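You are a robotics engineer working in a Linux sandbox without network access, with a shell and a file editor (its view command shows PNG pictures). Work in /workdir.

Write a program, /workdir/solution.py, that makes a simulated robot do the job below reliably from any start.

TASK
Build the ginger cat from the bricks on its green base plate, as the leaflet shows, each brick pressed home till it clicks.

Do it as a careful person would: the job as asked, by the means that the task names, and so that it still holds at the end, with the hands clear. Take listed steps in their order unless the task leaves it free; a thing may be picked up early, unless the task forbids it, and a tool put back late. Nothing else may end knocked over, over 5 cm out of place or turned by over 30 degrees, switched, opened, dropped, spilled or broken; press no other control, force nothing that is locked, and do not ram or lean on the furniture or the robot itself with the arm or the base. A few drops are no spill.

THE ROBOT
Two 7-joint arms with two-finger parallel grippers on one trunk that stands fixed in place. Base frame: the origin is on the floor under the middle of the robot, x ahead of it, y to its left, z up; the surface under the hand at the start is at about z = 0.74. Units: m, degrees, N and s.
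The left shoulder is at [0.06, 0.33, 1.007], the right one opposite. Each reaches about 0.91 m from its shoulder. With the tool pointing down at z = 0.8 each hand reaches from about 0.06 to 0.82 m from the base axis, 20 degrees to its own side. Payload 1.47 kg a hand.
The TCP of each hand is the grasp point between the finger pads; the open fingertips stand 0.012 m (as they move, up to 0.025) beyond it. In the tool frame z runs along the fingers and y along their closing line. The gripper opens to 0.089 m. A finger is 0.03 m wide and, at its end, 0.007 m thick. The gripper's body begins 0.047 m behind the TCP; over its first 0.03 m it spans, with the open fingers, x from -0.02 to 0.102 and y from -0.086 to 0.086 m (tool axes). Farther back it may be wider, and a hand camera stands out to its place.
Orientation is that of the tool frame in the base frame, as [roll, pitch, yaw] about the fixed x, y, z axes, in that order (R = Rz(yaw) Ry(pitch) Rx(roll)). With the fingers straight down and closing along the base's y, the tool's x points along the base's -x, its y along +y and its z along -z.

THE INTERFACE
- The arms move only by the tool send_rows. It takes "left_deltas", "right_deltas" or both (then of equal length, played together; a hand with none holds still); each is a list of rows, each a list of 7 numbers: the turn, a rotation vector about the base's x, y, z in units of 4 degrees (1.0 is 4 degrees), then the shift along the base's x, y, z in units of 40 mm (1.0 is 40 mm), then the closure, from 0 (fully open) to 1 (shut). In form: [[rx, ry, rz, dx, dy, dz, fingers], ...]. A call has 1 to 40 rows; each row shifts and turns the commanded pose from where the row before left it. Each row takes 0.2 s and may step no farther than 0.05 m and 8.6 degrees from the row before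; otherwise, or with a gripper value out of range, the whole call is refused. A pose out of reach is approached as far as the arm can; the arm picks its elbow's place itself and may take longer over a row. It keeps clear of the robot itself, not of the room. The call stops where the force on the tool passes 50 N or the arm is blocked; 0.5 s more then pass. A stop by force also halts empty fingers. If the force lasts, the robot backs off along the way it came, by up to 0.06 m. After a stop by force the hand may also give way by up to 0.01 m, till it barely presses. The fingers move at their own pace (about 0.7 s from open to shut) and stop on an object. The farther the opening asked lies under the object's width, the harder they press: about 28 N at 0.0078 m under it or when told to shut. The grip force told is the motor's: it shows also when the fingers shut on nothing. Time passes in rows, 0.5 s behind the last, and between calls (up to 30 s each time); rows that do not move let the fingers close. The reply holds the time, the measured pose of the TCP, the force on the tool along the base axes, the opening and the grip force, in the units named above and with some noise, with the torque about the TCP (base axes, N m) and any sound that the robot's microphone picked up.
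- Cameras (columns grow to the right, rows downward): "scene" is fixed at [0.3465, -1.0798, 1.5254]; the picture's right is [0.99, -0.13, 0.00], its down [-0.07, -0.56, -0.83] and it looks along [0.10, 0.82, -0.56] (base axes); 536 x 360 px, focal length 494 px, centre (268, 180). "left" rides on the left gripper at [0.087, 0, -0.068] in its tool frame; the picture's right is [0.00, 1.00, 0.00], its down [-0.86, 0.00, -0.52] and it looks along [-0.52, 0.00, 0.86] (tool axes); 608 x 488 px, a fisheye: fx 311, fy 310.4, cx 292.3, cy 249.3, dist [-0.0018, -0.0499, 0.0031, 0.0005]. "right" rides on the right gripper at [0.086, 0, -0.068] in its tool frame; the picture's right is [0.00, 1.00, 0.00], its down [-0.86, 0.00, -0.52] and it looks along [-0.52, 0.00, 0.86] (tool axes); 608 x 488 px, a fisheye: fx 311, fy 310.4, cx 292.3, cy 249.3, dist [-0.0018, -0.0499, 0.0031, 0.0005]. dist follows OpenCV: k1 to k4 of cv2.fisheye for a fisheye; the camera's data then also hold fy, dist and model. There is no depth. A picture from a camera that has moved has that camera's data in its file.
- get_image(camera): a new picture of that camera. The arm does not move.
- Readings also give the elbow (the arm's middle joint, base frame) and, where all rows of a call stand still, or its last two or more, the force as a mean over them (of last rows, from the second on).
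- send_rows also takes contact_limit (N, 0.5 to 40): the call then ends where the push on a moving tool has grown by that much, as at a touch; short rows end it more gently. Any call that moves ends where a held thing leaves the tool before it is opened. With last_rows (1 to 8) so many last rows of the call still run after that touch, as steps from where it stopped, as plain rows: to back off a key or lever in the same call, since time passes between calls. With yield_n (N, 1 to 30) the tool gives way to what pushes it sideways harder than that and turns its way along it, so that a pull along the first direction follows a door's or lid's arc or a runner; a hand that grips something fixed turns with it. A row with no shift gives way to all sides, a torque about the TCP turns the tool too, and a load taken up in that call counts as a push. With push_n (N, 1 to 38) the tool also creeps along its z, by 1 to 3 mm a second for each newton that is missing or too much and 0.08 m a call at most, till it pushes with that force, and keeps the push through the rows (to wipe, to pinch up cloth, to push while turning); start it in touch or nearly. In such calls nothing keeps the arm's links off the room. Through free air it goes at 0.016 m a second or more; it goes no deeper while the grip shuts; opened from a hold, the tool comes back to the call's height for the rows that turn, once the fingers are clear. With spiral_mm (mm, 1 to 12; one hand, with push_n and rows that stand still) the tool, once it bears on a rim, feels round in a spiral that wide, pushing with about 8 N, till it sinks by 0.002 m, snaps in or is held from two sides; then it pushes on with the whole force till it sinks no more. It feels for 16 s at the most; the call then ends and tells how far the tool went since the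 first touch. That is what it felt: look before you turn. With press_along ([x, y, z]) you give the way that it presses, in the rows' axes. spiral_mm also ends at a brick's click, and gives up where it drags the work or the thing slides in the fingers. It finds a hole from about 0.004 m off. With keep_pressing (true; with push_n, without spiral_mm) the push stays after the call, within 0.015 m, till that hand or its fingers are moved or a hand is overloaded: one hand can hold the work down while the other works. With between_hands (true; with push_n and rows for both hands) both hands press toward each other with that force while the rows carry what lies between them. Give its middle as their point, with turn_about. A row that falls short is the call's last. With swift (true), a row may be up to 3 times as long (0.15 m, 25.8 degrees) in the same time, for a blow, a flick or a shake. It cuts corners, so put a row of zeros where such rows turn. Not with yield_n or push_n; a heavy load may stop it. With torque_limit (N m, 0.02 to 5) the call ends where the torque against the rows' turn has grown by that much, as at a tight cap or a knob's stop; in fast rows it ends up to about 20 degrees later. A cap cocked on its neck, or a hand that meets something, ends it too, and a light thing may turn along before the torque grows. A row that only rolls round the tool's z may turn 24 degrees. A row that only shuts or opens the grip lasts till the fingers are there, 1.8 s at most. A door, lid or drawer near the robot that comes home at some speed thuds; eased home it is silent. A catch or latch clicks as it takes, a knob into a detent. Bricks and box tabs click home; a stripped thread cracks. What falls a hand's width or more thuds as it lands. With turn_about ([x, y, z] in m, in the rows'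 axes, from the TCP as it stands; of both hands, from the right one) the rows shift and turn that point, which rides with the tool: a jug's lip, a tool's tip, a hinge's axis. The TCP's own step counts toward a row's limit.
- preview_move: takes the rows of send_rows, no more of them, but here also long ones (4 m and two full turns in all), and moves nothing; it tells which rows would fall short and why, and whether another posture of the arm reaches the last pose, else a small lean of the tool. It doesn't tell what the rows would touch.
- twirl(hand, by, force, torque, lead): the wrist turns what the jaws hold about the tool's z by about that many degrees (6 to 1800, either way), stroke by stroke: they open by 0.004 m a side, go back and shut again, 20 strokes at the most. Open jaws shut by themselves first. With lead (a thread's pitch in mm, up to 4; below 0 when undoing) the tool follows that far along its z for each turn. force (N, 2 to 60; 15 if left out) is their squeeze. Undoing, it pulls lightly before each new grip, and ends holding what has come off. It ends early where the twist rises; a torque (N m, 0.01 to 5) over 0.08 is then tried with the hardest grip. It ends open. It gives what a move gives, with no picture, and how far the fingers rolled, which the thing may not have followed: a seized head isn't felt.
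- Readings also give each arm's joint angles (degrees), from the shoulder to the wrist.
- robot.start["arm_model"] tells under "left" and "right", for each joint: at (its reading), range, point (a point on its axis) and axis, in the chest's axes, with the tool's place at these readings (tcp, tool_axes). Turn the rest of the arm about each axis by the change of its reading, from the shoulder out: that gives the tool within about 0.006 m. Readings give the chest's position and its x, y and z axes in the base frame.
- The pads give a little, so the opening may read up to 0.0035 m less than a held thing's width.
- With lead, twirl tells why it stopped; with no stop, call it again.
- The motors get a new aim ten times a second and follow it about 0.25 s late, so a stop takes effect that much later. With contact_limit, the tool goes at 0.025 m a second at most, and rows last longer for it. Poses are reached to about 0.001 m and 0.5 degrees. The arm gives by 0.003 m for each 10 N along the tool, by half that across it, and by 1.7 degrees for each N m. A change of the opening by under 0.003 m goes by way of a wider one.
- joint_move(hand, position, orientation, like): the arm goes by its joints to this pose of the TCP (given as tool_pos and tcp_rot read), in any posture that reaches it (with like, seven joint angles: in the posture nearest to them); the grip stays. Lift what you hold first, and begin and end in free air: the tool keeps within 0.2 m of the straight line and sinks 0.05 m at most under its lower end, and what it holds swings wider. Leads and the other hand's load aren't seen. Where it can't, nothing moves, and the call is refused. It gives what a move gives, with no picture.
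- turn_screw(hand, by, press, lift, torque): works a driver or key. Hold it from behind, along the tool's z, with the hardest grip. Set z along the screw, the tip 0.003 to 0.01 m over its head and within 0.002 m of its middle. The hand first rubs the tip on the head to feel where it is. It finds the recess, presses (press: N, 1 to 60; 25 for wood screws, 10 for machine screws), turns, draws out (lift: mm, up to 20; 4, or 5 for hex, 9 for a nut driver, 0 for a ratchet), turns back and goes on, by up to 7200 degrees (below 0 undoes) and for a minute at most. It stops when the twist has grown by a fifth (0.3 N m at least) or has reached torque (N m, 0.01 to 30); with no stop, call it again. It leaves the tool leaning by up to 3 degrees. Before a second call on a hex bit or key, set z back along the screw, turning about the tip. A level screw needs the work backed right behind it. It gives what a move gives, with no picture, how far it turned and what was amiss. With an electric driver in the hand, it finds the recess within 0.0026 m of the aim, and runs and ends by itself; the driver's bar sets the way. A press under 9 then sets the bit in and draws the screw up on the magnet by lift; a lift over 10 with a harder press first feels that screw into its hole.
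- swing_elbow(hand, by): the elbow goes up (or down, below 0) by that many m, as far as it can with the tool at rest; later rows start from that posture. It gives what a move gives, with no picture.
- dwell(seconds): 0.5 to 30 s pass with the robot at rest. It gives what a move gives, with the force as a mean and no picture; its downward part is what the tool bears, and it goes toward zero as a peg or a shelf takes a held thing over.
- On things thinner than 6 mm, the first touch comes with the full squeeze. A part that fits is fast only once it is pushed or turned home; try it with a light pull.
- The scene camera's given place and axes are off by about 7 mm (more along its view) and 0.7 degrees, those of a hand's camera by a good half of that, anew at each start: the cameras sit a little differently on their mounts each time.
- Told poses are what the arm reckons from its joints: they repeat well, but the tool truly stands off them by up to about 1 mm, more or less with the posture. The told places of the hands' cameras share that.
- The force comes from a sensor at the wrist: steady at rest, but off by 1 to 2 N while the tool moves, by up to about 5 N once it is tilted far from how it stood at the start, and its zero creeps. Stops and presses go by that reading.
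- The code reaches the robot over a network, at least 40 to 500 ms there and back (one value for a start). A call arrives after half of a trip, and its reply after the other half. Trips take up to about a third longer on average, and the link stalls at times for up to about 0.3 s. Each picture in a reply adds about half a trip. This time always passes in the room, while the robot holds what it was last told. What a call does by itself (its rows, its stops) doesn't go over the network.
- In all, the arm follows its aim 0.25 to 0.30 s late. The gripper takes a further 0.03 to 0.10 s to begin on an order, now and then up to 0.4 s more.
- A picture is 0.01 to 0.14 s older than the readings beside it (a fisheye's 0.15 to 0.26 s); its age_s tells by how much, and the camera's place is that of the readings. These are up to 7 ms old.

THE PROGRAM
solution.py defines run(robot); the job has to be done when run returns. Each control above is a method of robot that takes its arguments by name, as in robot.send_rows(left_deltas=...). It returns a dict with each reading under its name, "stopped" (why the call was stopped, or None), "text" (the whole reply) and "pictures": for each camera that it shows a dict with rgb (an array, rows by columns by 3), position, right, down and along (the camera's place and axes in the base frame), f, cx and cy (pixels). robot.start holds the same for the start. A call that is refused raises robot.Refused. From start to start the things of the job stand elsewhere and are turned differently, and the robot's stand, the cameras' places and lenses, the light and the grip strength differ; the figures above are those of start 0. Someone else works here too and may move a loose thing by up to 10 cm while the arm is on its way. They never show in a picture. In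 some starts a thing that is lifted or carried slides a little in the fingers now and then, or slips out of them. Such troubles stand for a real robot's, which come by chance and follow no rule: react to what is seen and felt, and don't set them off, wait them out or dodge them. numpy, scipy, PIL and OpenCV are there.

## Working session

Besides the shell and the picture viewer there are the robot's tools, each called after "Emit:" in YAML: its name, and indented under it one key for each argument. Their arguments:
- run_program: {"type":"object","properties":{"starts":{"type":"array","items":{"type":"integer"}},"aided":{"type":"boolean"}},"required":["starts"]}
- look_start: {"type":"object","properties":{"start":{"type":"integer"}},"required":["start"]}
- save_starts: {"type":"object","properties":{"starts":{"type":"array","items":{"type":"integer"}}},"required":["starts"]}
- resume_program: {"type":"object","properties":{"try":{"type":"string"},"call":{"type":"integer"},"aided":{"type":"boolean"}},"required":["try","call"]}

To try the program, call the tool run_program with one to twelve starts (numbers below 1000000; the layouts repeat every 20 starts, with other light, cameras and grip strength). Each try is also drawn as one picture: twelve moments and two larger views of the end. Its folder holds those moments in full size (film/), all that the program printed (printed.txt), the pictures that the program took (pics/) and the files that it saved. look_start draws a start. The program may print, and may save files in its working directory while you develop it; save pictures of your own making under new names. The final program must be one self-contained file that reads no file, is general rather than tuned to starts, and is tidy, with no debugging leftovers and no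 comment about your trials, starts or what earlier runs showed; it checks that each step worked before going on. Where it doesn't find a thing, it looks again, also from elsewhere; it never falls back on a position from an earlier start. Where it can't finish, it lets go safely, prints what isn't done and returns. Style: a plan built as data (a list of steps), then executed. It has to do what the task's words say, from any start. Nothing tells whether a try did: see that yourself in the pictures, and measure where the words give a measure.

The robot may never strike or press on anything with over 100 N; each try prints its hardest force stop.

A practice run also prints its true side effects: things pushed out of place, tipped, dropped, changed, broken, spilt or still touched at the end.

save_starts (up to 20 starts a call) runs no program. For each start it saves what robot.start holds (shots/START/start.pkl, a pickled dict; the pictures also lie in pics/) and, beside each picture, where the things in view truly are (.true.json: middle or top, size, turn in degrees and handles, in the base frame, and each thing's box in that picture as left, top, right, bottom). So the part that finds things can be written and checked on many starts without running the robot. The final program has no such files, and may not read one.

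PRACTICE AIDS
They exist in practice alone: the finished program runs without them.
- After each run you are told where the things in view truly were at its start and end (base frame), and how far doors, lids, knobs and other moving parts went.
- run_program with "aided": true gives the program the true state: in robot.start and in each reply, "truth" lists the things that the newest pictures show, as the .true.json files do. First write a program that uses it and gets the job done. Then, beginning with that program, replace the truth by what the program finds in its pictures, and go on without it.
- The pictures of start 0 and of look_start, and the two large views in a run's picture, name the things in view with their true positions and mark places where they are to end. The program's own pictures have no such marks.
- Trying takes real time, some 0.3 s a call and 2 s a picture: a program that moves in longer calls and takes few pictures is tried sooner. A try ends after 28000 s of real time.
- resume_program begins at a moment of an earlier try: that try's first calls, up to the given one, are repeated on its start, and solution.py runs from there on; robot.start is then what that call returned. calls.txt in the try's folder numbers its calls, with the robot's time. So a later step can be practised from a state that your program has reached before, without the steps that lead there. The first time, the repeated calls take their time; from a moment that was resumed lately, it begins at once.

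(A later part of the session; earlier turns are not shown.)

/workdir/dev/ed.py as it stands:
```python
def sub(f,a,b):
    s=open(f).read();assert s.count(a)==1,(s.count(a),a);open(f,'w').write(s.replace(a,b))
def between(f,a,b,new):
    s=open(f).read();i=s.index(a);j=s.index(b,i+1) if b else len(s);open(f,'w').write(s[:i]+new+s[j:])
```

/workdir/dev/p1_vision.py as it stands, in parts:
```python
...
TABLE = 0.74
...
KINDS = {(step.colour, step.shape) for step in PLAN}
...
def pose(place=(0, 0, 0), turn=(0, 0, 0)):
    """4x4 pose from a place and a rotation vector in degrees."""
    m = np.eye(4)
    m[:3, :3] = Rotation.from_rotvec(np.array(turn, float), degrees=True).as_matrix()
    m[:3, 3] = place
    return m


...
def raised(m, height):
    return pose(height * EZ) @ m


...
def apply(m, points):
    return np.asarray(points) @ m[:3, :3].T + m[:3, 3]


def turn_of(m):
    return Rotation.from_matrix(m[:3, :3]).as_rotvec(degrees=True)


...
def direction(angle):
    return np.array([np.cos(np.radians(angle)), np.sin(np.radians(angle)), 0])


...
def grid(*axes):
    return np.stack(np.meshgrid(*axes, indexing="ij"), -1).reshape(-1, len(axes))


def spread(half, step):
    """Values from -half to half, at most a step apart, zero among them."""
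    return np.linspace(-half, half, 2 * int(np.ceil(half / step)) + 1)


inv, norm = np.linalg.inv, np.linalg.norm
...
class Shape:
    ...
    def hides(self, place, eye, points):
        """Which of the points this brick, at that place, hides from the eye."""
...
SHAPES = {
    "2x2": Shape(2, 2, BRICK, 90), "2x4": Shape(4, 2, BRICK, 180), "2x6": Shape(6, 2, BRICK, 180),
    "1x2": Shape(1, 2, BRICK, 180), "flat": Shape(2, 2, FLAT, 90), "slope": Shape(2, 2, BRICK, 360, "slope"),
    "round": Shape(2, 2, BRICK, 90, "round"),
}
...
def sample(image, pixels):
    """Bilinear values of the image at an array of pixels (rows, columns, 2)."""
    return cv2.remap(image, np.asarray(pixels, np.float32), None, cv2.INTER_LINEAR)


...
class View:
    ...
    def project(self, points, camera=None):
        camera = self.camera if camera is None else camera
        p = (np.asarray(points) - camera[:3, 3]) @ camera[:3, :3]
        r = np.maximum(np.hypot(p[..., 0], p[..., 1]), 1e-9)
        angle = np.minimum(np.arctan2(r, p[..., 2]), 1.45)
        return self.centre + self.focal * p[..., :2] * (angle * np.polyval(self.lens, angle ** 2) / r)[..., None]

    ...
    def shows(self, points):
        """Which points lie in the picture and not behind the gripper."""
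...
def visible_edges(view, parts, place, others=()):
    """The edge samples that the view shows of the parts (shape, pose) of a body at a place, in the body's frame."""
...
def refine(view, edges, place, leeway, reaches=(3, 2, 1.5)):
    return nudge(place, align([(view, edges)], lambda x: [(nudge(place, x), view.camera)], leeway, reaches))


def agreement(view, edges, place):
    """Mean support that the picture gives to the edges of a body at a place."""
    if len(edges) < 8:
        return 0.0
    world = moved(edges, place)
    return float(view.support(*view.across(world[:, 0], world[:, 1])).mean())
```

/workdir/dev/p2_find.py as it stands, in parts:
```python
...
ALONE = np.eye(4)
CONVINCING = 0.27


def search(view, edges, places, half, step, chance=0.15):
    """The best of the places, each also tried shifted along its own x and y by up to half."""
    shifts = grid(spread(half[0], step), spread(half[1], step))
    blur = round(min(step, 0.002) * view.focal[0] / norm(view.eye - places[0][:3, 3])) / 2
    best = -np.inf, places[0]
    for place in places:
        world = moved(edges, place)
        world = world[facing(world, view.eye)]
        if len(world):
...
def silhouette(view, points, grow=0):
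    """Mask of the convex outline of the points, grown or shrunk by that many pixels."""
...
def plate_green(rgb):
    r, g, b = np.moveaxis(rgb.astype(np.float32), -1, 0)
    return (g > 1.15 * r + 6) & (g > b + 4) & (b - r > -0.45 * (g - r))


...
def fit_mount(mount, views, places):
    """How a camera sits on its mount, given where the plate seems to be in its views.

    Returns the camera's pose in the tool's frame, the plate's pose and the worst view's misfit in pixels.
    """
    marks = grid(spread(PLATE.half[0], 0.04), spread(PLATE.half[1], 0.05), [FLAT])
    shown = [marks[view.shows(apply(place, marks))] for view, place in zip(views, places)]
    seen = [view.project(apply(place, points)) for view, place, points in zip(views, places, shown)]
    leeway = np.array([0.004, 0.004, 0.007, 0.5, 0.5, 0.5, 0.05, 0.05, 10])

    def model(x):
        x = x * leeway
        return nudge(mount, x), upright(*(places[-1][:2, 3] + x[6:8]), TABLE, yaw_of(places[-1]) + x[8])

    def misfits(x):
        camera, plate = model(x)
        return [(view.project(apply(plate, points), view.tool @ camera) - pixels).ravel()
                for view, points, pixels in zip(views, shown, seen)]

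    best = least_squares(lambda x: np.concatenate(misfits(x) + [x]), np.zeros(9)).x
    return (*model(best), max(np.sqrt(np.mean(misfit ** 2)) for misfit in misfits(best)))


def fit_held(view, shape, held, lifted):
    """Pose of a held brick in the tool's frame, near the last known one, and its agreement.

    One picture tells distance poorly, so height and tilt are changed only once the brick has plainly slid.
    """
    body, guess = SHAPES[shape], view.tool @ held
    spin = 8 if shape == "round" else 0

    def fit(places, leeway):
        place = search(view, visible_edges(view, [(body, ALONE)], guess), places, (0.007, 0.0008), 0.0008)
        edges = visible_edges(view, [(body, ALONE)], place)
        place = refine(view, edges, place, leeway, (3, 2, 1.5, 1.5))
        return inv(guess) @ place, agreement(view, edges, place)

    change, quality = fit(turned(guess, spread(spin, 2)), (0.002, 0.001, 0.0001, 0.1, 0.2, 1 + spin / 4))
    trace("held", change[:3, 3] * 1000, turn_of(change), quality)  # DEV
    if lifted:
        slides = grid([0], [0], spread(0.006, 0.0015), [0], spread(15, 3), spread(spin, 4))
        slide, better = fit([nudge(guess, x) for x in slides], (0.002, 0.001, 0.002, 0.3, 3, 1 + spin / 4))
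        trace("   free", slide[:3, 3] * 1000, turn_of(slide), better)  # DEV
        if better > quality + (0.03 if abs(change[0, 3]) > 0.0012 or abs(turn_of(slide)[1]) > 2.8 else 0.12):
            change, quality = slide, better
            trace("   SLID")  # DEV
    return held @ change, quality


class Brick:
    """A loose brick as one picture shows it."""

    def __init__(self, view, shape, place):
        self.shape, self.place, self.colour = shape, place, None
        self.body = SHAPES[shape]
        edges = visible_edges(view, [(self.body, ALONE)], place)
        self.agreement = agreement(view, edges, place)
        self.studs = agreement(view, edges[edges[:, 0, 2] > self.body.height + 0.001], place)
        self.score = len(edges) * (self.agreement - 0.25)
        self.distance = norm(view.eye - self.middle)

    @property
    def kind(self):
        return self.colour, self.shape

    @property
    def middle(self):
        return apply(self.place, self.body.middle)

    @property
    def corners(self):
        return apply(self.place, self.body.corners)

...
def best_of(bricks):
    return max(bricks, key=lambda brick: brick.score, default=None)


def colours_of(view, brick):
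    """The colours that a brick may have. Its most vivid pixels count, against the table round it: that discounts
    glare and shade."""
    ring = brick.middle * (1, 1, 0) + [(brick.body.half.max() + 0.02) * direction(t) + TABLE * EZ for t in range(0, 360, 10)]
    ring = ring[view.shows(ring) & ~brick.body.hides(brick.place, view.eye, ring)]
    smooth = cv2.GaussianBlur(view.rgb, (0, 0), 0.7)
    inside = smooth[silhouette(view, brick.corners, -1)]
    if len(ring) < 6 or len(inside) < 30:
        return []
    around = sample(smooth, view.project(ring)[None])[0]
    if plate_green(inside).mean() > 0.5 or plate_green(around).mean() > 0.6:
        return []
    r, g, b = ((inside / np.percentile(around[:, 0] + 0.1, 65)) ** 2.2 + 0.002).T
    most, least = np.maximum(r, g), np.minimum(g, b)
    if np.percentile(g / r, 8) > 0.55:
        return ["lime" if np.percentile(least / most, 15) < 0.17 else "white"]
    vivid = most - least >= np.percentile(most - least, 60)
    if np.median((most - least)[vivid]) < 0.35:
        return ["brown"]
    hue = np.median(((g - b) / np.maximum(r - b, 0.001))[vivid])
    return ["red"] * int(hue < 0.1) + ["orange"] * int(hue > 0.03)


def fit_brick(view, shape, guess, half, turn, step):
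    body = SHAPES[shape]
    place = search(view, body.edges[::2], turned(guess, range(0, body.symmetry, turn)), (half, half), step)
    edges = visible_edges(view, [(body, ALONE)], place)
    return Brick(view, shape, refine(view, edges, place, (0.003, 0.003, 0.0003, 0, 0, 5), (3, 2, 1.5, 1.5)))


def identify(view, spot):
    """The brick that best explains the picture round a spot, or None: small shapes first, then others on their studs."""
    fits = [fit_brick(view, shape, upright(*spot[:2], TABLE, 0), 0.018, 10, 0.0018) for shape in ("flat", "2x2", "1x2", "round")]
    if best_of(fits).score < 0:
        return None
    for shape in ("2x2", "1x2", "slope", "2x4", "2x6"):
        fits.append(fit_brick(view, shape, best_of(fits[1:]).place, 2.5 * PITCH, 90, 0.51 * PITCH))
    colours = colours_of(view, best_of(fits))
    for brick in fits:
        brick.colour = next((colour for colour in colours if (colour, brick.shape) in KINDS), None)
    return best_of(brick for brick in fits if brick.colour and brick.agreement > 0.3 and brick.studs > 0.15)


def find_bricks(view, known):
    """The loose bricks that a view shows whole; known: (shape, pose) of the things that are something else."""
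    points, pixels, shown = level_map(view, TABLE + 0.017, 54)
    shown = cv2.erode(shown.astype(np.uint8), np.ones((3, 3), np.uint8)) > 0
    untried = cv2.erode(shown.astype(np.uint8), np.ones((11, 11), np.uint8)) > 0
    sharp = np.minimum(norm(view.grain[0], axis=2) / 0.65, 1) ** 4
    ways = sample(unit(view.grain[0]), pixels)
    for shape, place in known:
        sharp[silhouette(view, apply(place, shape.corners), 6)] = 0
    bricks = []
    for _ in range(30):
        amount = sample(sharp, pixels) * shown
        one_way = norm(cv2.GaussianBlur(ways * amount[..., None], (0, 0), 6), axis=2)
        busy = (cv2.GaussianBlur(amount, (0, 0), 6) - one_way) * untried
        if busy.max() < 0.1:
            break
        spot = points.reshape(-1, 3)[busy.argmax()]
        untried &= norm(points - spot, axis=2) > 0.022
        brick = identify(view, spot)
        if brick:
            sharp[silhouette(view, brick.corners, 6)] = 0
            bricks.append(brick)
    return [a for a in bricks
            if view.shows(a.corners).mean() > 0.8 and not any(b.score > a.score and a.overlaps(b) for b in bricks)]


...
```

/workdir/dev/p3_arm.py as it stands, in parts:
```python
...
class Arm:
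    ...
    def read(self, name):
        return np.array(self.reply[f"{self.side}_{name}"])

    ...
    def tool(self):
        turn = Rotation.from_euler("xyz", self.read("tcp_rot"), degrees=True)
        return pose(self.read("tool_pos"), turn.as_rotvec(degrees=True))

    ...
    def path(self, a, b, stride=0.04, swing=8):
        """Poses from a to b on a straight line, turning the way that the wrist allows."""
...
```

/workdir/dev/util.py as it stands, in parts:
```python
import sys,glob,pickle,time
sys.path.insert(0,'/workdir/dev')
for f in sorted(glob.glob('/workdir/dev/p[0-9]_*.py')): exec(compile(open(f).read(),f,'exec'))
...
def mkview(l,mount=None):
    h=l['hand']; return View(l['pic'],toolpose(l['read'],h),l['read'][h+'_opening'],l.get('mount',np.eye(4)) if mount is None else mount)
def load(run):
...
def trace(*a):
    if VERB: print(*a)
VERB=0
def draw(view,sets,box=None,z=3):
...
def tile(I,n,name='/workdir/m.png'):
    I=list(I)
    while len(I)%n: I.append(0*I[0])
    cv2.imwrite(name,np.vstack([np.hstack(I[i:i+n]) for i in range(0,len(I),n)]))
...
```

```bash
cd /workdir; cat > dev/sumr.py <<'E'
import sys,re,glob
for d in sorted(glob.glob(f'/workdir/runs/{sys.argv[1]}*')):
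    out=[];cur=None;net=0
    for l in open(d+'/trace.txt'):
        w=l.split()
        if w[1]=='==': cur=[w[2][0]+w[3]+':'+w[0].split('/')[0]+' ']; out.append(cur)
        elif cur is None: continue
        elif w[1]=='way': cur.append(w[3][0].upper())
        elif w[1]=='push': cur.append('x' if w[2]=='miss' else '')
        elif w[1]=='SLID': cur.append('~')
        elif w[1]=='ASKEW': cur.append('%')
        elif w[1]=='thumb': cur.append('T')
        elif w[1]=='put': cur.append('P')
        elif w[1]=='unwind' and 'v' in sys.argv: cur.append('u')
        elif w[1]=='elbow' and 'v' in sys.argv: cur.append('e')
        elif 'heard:' in l:
            for s in re.search(r'heard: ([a-z, ]*)',l).group(1).split(', '):
                s=s.strip(); cur.append({'click':'!','pop':'o','thud':'#'}.get(s,'<'+s+'>')); net+=(s=='click')-(s=='pop')
    print(d.split('/')[-1],'net',net,' | '.join(''.join(c) for c in out if 'a' in sys.argv or ''.join(c[1:]) not in ('L!','R!')))
E
python dev/sumr.py 013; sed -n 1,3p runs/013_start100/calls.txt | cut -c1-300; sed -n 40,75p runs/013_start102/trace.txt | cut -c1-160
```

```text
013_start100 net 18 o2x2:97 R | o2x2:108 R | o2x2:144 LT! | b2x2:244 L~!T | o2x2:303 L~T! | w2x4:392 R!T | l1x2:462 L~oT! | o2x2:501 R!!
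013_start101 net 18 w2x2:39 R!T | w2x2:80 L!T | o2x2:156 L!T | b2x2:257 L!T | o2x2:299 R | o2x2:303 L!T | o2x2:518 R!T | oslope:621 L | oslope:624 L~!
013_start102 net 18 w2x2:39 R!o | w2x2:67 L | w2x2:77 L | w2x2:203 R~! | b2x2:236 R~! | b2x2:345 PR! | rflat:417 L~ | rflat:430 PL | rflat:447 PR! | o2x2:484 L~~ | o2x2:593 PR! | b2x2:670 L | b2x2:681 PL | b2x2:698 PR!T | l1x2:749 Loo!oT! | o2x2:801 R!!! | oslope:912 L~~!
013_start103 net 17 o2x6:143 RPL!TT | b2x2:247 L!T | rflat:323 R | rflat:331 R | o2x2:361 L~~! | o2x2:506 L~! | oslope:594 L~~o!o!o | oslope:699 PL!
013_start105 net 5 w2x2:39 R | w2x2:46 R | w2x2:87 L | w2x2:195 PL! | o2x2:233 R~T! | o2x2:299 LT! | o2x6:369 L!TT | w2x2:435  | w2x2:485  | w2x2:535  | w2x2:585  | w2x2:631  | w2x2:685 
013_start108 net 4 w2x2:43 R!T | w2x2:87 L!T | o2x2:133 R | o2x2:153 PR! | o2x6:218 L | o2x6:225 R~TT | w2x2:283 R | w2x2:391 PL | w2x2:504 PL | w2x2:514  | w2x2:571  | w2x2:623 
013_start109 net 18 w2x2:39 R~T! | o2x6:157 RPL~TT! | w2x2:226 L!T | o2x2:310 L!T | o2x2:525 LT! | wround:647 R | wround:662 PL!
013_start111 net 1 w2x2:123 R | w2x2:126 R | w2x2:131  | w2x2:184  | w2x2:234  | w2x2:286 R
1 3.3 s send_rows
2 5.2 s joint_move
3 8.7 s send_rows
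47/15    gap [-0.37 0.96 0.69] [0.30 -0.00 0.18]
48/15    gap [0.32 0.95 0.22] [0.19 -0.03 0.31]
49/16 held [0.56 0.33 0.01] [-0.00 0.03 0.10] 0.606
49/16    free [0.16 0.33 0.18] [-0.05 0.79 0.15] 0.614
49/16 plate (0.705) ([439.14 -46.36 739.90] -99.4 [-0.08 0.01])
52/17 held [-0.52 -0.06 0.02] [-0.00 0.02 -0.02] 0.59
52/17    free [-0.77 0.03 0.60] [-0.02 -1.30 0.09] 0.58
52/17 plate (0.703) ([439.30 -45.83 740.17] -99.4 [-0.06 0.02])
53/17      . hover [-0.48 0.35 8.69] [-0.11 0.23 -0.11] J (31 14 3 133 -1 33 -46) t 150 252
54/17      . edge [-0.56 0.24 7.79] [-0.11 0.23 -0.11]
55/17      . edge [-0.49 0.45 6.79] [-0.11 0.23 -0.11]
56/17      . touch [-0.59 0.49 3.59] [-0.01 0.23 -0.11] F [-0.18 -0.13 0.40] at (4 17)
57/17      . 3 [-0.58 -0.22 3.49] [-0.01 0.23 -0.11] F [-0.39 0.54 2.50] at (7 26)
58/17      . 7 [-0.46 -0.24 3.49] [0.09 0.23 -0.02] F [-0.92 -0.56 5.90] at (12 15)
59/17      . 11.3 [-0.49 -0.28 3.40] [0.39 0.33 -0.02] F [-0.87 0.36 10.50] at (11 8)
60/17      . 15.7 [-0.54 -0.28 3.00] [0.39 0.43 -0.22] F [0.16 0.23 15.50] at (5 -2)
61/17      . 20 [-0.45 -0.19 2.80] [0.49 0.63 -0.22] F [1.12 -0.02 19.10] at (0 -1)
62/17    ! right (heard: click) [0.432 -0.078 0.777] [1.40 0.60 11.80] 0.0316
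62/17      . 20 [1.40 -1.40 -1.41] [0.29 0.73 -0.12] F [-0.84 1.38 11.80] at (-2 -5)
63/17    ! right (heard: pop) [0.432 -0.078 0.777] [-0.70 -0.40 2.70] 0.0316
63/17      . eased [1.30 -1.39 -1.31] [0.19 0.53 -0.22] F [0.49 -0.53 2.70] at (-61 67)
63/17 push 4.9 True [-2.24 -4.68] aside [0.00 0.00]
64/18 held [0.31 -0.44 0.01] [-0.00 -0.01 -0.04] 0.476
64/18    free [0.21 -0.30 1.13] [0.02 -1.90 0.28] 0.562
64/18 plate (0.701) ([437.43 -46.72 740.00] -99.6 [-0.08 0.02])
64/18 seated? right cam-x [0.42 -0.02 -1.14] [0.19 0.53 -0.05] True
67/19 plate (0.686) ([438.81 -47.65 739.97] -98.6 [-0.05 0.00])
67/19 == white 2x2 of panel 2
69/19 way 1.57 left (white 2x2) [0.251 0.143 0.750] twist 180 303 lean 7.02e-15 0
70/19 elbow left [-16.00 -56.00 67.00 163.00 58.00 64.00 -43.00] [0.252 0.144 0.827]
71/19    -> [18.00 -30.00 31.00 167.00 23.00 41.00 -17.00] [0.42 0.58 0.10] 182
73/20 close-up [-0.15 -0.26 -0.10] 0.00714 0.693 room 0.0276
76/20 gripped 0 16.4 [-0.30 0.20 0.20] [0.45 -0.36 -0.90] [0.00 -0.00 0.11]
77/20 == white 2x2 of panel 2
78/20 unwind left [13.00 -36.00 -31.00 138.00 -18.00 74.00 -98.00]
79/20    -> [-26.00 -30.00 0.00 140.00 0.00 71.00 -116.00]
```

```bash
cd /workdir
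cp -r dev /workdir/dev_013_backup 2>/dev/null; rm -f dev_013_backup/*.pkl
cat > /tmp/e1.py <<'E'
import sys; sys.path.insert(0,'/workdir/dev')
from ed import *
f='/workdir/dev/p2_find.py'
sub(f,'''CONVINCING = 0.27
''','''CONVINCING = 0.27

# Weights for each colour: of a brick top's darkest and middling RGB, of the table's RGB round it, and a constant.
COLOURS = {
    "white": (-3.5, 1.8, 2.9, 0.9, 4.2, 5.3, -1.5, -3.0, -6.2, 2.4),
    "lime": (-3.6, 8.8, -5.8, -2.5, 9.6, -7.6, -0.9, -0.1, 1.4, 0.3),
    "orange": (2.9, 0.5, -2.3, 7.1, 2.3, -9.1, -5.4, -4.2, 7.4, 2.5),
    "red": (5.1, -9.7, 4.2, 4.6, -15.9, 8.8, -0.2, 3.0, -0.2, -2.0),
    "brown": (-0.9, -1.4, 0.9, -10.0, -0.1, 2.6, 7.9, 4.3, -2.4, -3.3),
}
''')
sub(f,"the plate's pose and the worst view's misfit in pixels.","the plate's pose and each view's misfit in pixels.")
sub(f,"max(np.sqrt(np.mean(misfit ** 2)) for misfit in misfits(best)))","[np.sqrt(np.mean(misfit ** 2)) for misfit in misfits(best)])")
between(f,'def fit_held','    @property\n    def middle','''def fit_held(view, shape, held, lifted):
    """Pose of a held brick in the tool's frame, near the last known one, and whether it sits square in the fingers.

    One picture tells distance poorly. So a brick that still stands on something is sought sideways, and a lifted one
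    up and down, the way that it slides. If another pose explains the picture much better, it sits askew.
    """
    body, guess = SHAPES[shape], view.tool @ held
    spin = 8 if shape == "round" else 0

    def fit(sideways, drops, pitches, leeway):
        places = [raised(guess, -drop) @ pose(turn=(0, *turn)) for drop, *turn in grid(drops, pitches, spread(spin, 4))]
        place = search(view, visible_edges(view, [(body, ALONE)], guess), places, (sideways, 0.0008), 0.0008)
        edges = visible_edges(view, [(body, ALONE)], place)
        place = refine(view, edges, place, (*leeway, 1 + spin / 4), (3, 2, 1.5, 1.5))
        trace("held", (inv(guess) @ place)[:3, 3] * 1000, turn_of(inv(guess) @ place), agreement(view, edges, place))  # DEV
        return inv(view.tool) @ place, agreement(view, edges, place)

    if not lifted:
        square, quality = fit(0.007, [0], [0], (0.002, 0.001, 0.0001, 0.1, 0.2))
        return square, quality > 0.2
    square, quality = fit(0, np.arange(-0.006, 0.0125, 0.001), [0], (0.00003, 0.001, 0.002, 0.1, 0.1))
    askew, better = fit(0.007, np.arange(-0.003, 0.0095, 0.002), spread(24, 4), (0.002, 0.001, 0.002, 0.3, 3))
    if better > max(quality + 0.06, CONVINCING):
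        trace("   ASKEW")  # DEV
        return askew, False
    if abs((square - held)[2, 3]) > 0.001: trace("   SLID")  # DEV
    return (square, True) if quality > 0.2 else (held, False)


class Brick:
    """A loose brick as one picture shows it; votes: how much speaks for each colour, from earlier pictures too."""

    def __init__(self, view, shape, place):
        self.shape, self.place, self.votes = shape, place, None
        self.body = SHAPES[shape]
        edges = visible_edges(view, [(self.body, ALONE)], place)
        self.agreement = agreement(view, edges, place)
        self.studs = agreement(view, edges[edges[:, 0, 2] > self.body.height + 0.001], place)
        self.score = len(edges) * (self.agreement - 0.25)
        self.distance = norm(view.eye - self.middle)

    @property
    def colours(self):
        """The colours that this shape comes in, the likeliest first."""
        return sorted((colour for colour, shape in KINDS if shape == self.shape), key=self.votes.get, reverse=True)

    @property
    def kind(self):
        return self.colours[0], self.shape

    @property
    def sure(self):
        first, *others = self.colours
        return all(self.votes[first] > self.votes[other] + 3 for other in others)

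''')
between(f,'def colours_of','def fit_brick','''def colour_votes(view, brick):
    """How much speaks for each colour, or None. The brick's top is weighed against the table round it: that
    discounts glare and shade."""
    def tone(pixels, darkest, lightest):
        pixels = pixels[np.argsort(pixels.sum(1, dtype=int))]
        return pixels[int(darkest * len(pixels)):int(lightest * len(pixels)) + 1].mean(0) / 100

    foot = np.r_[brick.middle[:2], TABLE]
    ring = foot + [(brick.body.half.max() + 0.02) * direction(angle) for angle in range(0, 360, 10)]
    ring = ring[view.shows(ring) & ~brick.body.hides(brick.place, view.eye, ring)]
    smooth = cv2.GaussianBlur(view.rgb, (0, 0), 0.6)
    whole = smooth[silhouette(view, brick.corners, -1)]
    if len(ring) < 6 or len(whole) < 30:
        return None
    around = sample(smooth, view.project(ring)[None])[0]
    if plate_green(whole).mean() > 0.5 or plate_green(around).mean() > 0.6:
        return None
    top = smooth[silhouette(view, brick.corners[brick.body.corners[:, 2] > 0.002], -1)]
    top = top if len(top) >= 8 else whole
    tones = np.r_[tone(top, 0, 0.15), tone(top, 0.4, 0.8), tone(around, 0.4, 0.9), 1]
    return {colour: tones @ weights for colour, weights in COLOURS.items()}


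''')
between(f,'    colours = colours_of','def find_bricks','''    votes = colour_votes(view, best_of(fits))
    if votes is None:
        return None
    for brick in fits:
        brick.votes = votes
    return best_of(brick for brick in fits
                   if votes[brick.colours[0]] > max(votes.values()) - 4 and brick.agreement > 0.3 and brick.studs > 0.15)


''')
E
python /tmp/e1.py
cat > dev/t13.py <<'E'
# replay of held fits
exec(open('/workdir/dev/util.py').read())
T=[]
def trace(*a): T.append(a)
for r in sys.argv[1:]:
    L=load(r); held=None; D=[];t0=time.time()
    for i,l in enumerate(L):
        if not l['shape']: continue
        first=not L[i-1]['shape']
        if first: held=l['held']
        T.clear(); held,ok=fit_held(mkview(l),l['shape'],held,not first)
        D.append((first,*T[0][1],T[0][3],T[1][3]-T[0][3] if not first else 0))
        if len(T)>2 or not ok or T[0][3]<.3 or (abs(T[0][1][0])>1.5 if first else abs(T[0][1][2])>.6): print(r[-3:],i,l['shape'],'first' if first else '',T[0][1].round(1),'%.2f'%T[0][3],*((T[1][1].round(1),T[1][2].round(1),'%.2f'%T[1][3]) if not first else ()),T[2][0] if len(T)>2 else '')
    D=np.array(D); f=D[:,0]>0
    print('   first x',np.percentile(abs(D[f,1]),[50,100]),'later z',np.percentile(abs(D[~f,3]),[50,80]),'gain',np.percentile(D[~f,5],[50,90]),'s/fit',(time.time()-t0)/len(D))
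E
export OMP_NUM_THREADS=1; (python dev/t13.py 013_start102 013_start100 013_start105 > /tmp/a.txt 2>&1 &) ; python dev/t13.py 013_start109 013_start103 013_start101; sleep 20; cat /tmp/a.txt
```

```text
109 16 2x2  [ 0.   0.  -3.6] 0.62 [ 0.2  0.  -3.7] [ 0.  -0.4 -0.4] 0.62    SLID
109 45 2x6  [0.  0.1 0.7] 0.42 [-0.4  0.1  1.5] [-0.3  2.1  0.4] 0.64    ASKEW
109 122 round first [ 1.6 -1.1 -0. ] 0.35 
109 123 round  [-0.1  0.8 -0.8] 0.26 [-3.1  1.2 -2.9] [ 0.  -0.4  6.2] 0.32    ASKEW
   first x [0.52  1.608] later z [0.026 0.127] gain [0.015 0.042] s/fit 0.11034512821632096
103 119 slope  [0.  0.1 0.1] 0.54 [ 2.2 -0.1 -3. ] [-0.   1.5  0.2] 0.61    ASKEW
   first x [0.632 1.307] later z [0.037 0.112] gain [0.017 0.045] s/fit 0.11503587920090248
101 28 2x2  [-0.   0.1 -0. ] 0.49 [-0.4  0.1 -0.7] [-0.1 -1.1 -0.1] 0.55    ASKEW
101 33 2x2 first [ 0.9 -0.4  0. ] 0.26 
101 39 2x6 first [-1.7 -1.3  0. ] 0.40 
101 42 2x6  [ 0.  -0.1 -0.2] 0.50 [0.  0.1 0.7] [ 0.1  1.2 -0.1] 0.66    ASKEW
101 111 slope first [-2.3 -1.7  0. ] 0.55 
101 121 slope  [-0.  -0.1 -0. ] 0.41 [-4.3  0.1 -3. ] [0.  2.  0.1] 0.50    ASKEW
   first x [0.827 2.298] later z [0.042 0.109] gain [0.004 0.036] s/fit 0.12327939110833246
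102 18 2x2  [-0.  -0.1  0.6] 0.52 [ 0.1 -0.   1.2] [ 0.  -1.8  0.2] 0.56 
102 23 2x2 first [ 1.6  0.1 -0. ] 0.63 
102 35 2x2 first [ 1.9  0.  -0. ] 0.59 
102 44 2x6  [-0.   0.   0.5] 0.57 [-0.2  0.  -0. ] [ 0.  -0.6  0.1] 0.64    ASKEW
102 48 2x2  [-0.   0.2 -4.5] 0.52 [ 0.5  0.2 -5.1] [-0.  -0.   0.1] 0.53    SLID
102 127 2x2  [ 0.  -0.   0.1] 0.41 [ 1.3 -0.1 -1. ] [ 0.  -0.2  0.1] 0.48    ASKEW
102 131 1x2  [-0.   0.3 -0.1] 0.46 [-2.1  0.3 -1.8] [-0.   0.4  0.1] 0.52    ASKEW
102 144 1x2 first [-1.7 -0.1 -0. ] 0.68 
102 158 slope  [-0.  -0.1 -7.8] 0.48 [-0.4  0.  -8.8] [-0.  -1.8 -0.2] 0.48    SLID
102 160 slope  [-0.2 -0.   1. ] 0.27 [ 0.1 -0.1  1.8] [ -0.  -12.4  -0.3] 0.36    ASKEW
   first x [0.838 1.922] later z [0.056 0.114] gain [0.018 0.042] s/fit 0.1135049039667303
100 21 2x2 first [ 1.6  0.3 -0. ] 0.66 
100 42 2x6 first [-1.9  0.4 -0. ] 0.65 
100 45 2x6  [-0.  -0.1 -0.4] 0.51 [0.5 0.  0.2] [-0.  -1.5 -0. ] 0.63    ASKEW
100 55 2x2  [ 0.  -0.2 -0.2] 0.50 [ 1.9 -0.2 -1.4] [-0.  -1.4  0.1] 0.57    ASKEW
100 92 1x2  [0.  0.1 0.2] 0.49 [ 2.1 -0.3 -2.7] [ 0.   2.8 -0.1] 0.62    ASKEW
100 115 slope first [-1.7  0.5 -0. ] 0.65 
   first x [0.606 1.863] later z [0.043 0.132] gain [0.018 0.038] s/fit 0.14467452345667658
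105 17 2x2 first [ 0.1 -0.4  0. ] 0.29 
   first x [0.353 0.538] later z [0.041 0.133] gain [0.003 0.024] s/fit 0.14521185347908422
```

```bash
cd /workdir; cat > /tmp/e2.py <<'E'
import sys; sys.path.insert(0,'/workdir/dev')
from ed import *
f='/workdir/dev/p2_find.py'
sub(f,"if better > max(quality + 0.06, CONVINCING):","if better > max(quality + 0.05, CONVINCING) and abs(turn_of(inv(held) @ askew)[1]) > 4:")
sub(f,"If another pose explains the picture much better, it sits askew.","If a tilted pose explains the picture better, it sits askew.")
E
python /tmp/e2.py
cat > dev/t16.py <<'E'
exec(open('/workdir/dev/util.py').read())
I=[];J=[]
for r in sys.argv[2:]:
    L=load(r); k=0
    for i,l in enumerate(L):
        if l['shape']!=sys.argv[1]: continue
        first=not L[i-1]['shape']
        if first: held=l['held']
        v=mkview(l); VERB=0; h0=held; held,ok=fit_held(v,l['shape'],held,not first); b=SHAPES[l['shape']]; p=v.tool@held; e=visible_edges(v,[(b,ALONE)],p)
        print(r[-3:],i,(inv(h0)@held)[:3,3].round(4)*1000,turn_of(inv(h0)@held)[2].round(1),round(agreement(v,e,p),2),ok,end=' | ')
        k+=1
        if k==2:
            box=around(v,apply(p,b.middle),62); I.append(draw(v,[(e,p)],box,3)); J.append(draw(v,[],box,3))
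    print()
tile(I+J,len(I))
E
OMP_NUM_THREADS=1 python dev/t16.py round 013_start100 013_start102 013_start103 013_start109
```

```text
100 121 [-0.8  0.  -0. ] 0.1 0.6 True | 100 122 [ 0.   0.  -0.2] -0.5 0.6 True | 100 123 [ 0. -0.  0.] -0.0 0.62 True | 100 124 [0. 0. 0.] 0.1 0.6 True | 
102 163 [ 0.4  0.  -0. ] 0.6 0.54 True | 102 164 [0.  0.1 0.1] -0.2 0.53 True | 102 165 [ 0. -0.  0.] 0.2 0.53 True | 102 166 [ 0.   0.1 -0. ] -0.5 0.51 True | 
103 136 [ 0.4  0.1 -0. ] -0.1 0.5 True | 103 137 [ 0.   0.1 -0. ] 0.0 0.63 True | 103 138 [ 0. -0.  0.] -0.1 0.64 True | 103 139 [-0.   0.1 -0.1] 0.1 0.59 True | 
109 122 [ 1.6 -1.1 -0. ] -0.8 0.35 True | 109 123 [-0.1  0.8 -0.8] 7.4 0.26 True | 109 124 [-0.1 -1.5  0.1] -2.1 0.32 True | 109 126 [ 1.1 -0.2 -0. ] 0.2 0.55 True | 109 127 [-0.   0.   0.1] -0.6 0.54 True | 109 128 [-0.   0.  -0.1] -0.1 0.58 True | 109 129 [-0. -0.  0.] 0.2 0.57 True | 
```

View /workdir/m.png

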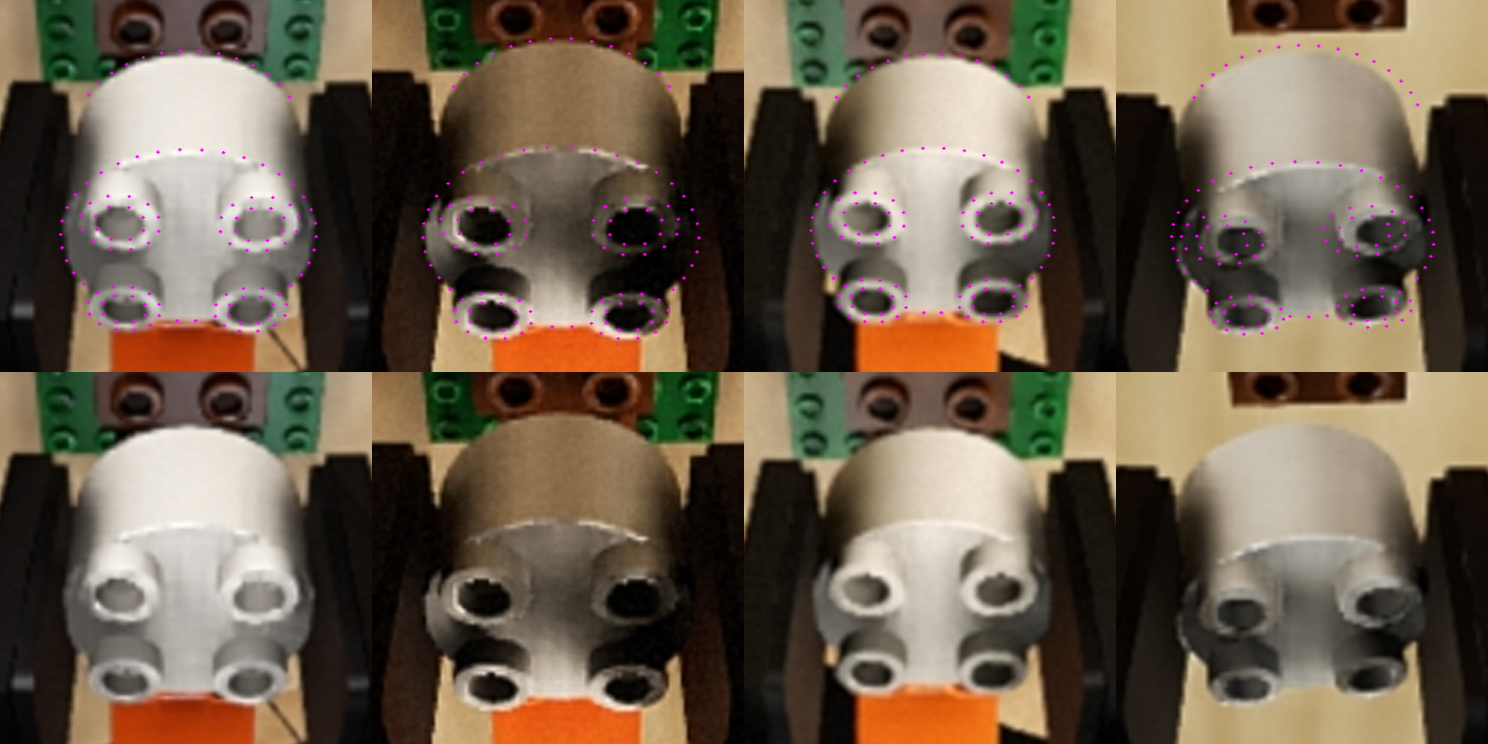

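```bash
cd /workdir; grep -h " way " runs/013*/trace.txt | awk '$NF!="0"' | cut -c1-140; echo; grep -h " plate (" runs/013*/trace.txt | sed 's/.*plate (\([^)]*\)).*/\1/' | awk '{m=$1; if($2>m)m=$2; printf "%.2f\n", int(m*20)/20}' | sort -n | uniq -c | tr '\n' ' '; echo; grep -h " mount " runs/013*/trace.txt | awk '{print $3,$4,$NF}' | tr '\n' ';'
```

```text
227/43 way 6.95 right (orange 2x6) [0.366 0.033 0.749] twist 248 149 lean 7.02e-15 -7
649/120 way 7.54 right (white round) [0.360 -0.027 0.750] twist 67.9 309 lean -8 -7
124/36 way 5.51 right (white 2x2) [0.719 -0.062 0.750] twist 261 103 lean 7.02e-15 7

    149 0.00       4 0.05       5 0.10       6 0.15       6 0.20       7 0.25      27 0.30      40 0.35      42 0.40      20 0.45      67 0.50     147 0.55     201 0.60      99 0.65      12 0.70 
left 6 0.191;right 5 0.219;left 5 0.213;right 5 0.622;left 5 0.173;right 6 0.199;left 5 0.224;right 6 0.199;left 5 0.875;right 5 0.605;left 5 0.262;right 6 0.199;left 6 0.38;right 6 0.201;left 2 0.146;right 6 0.638;
```

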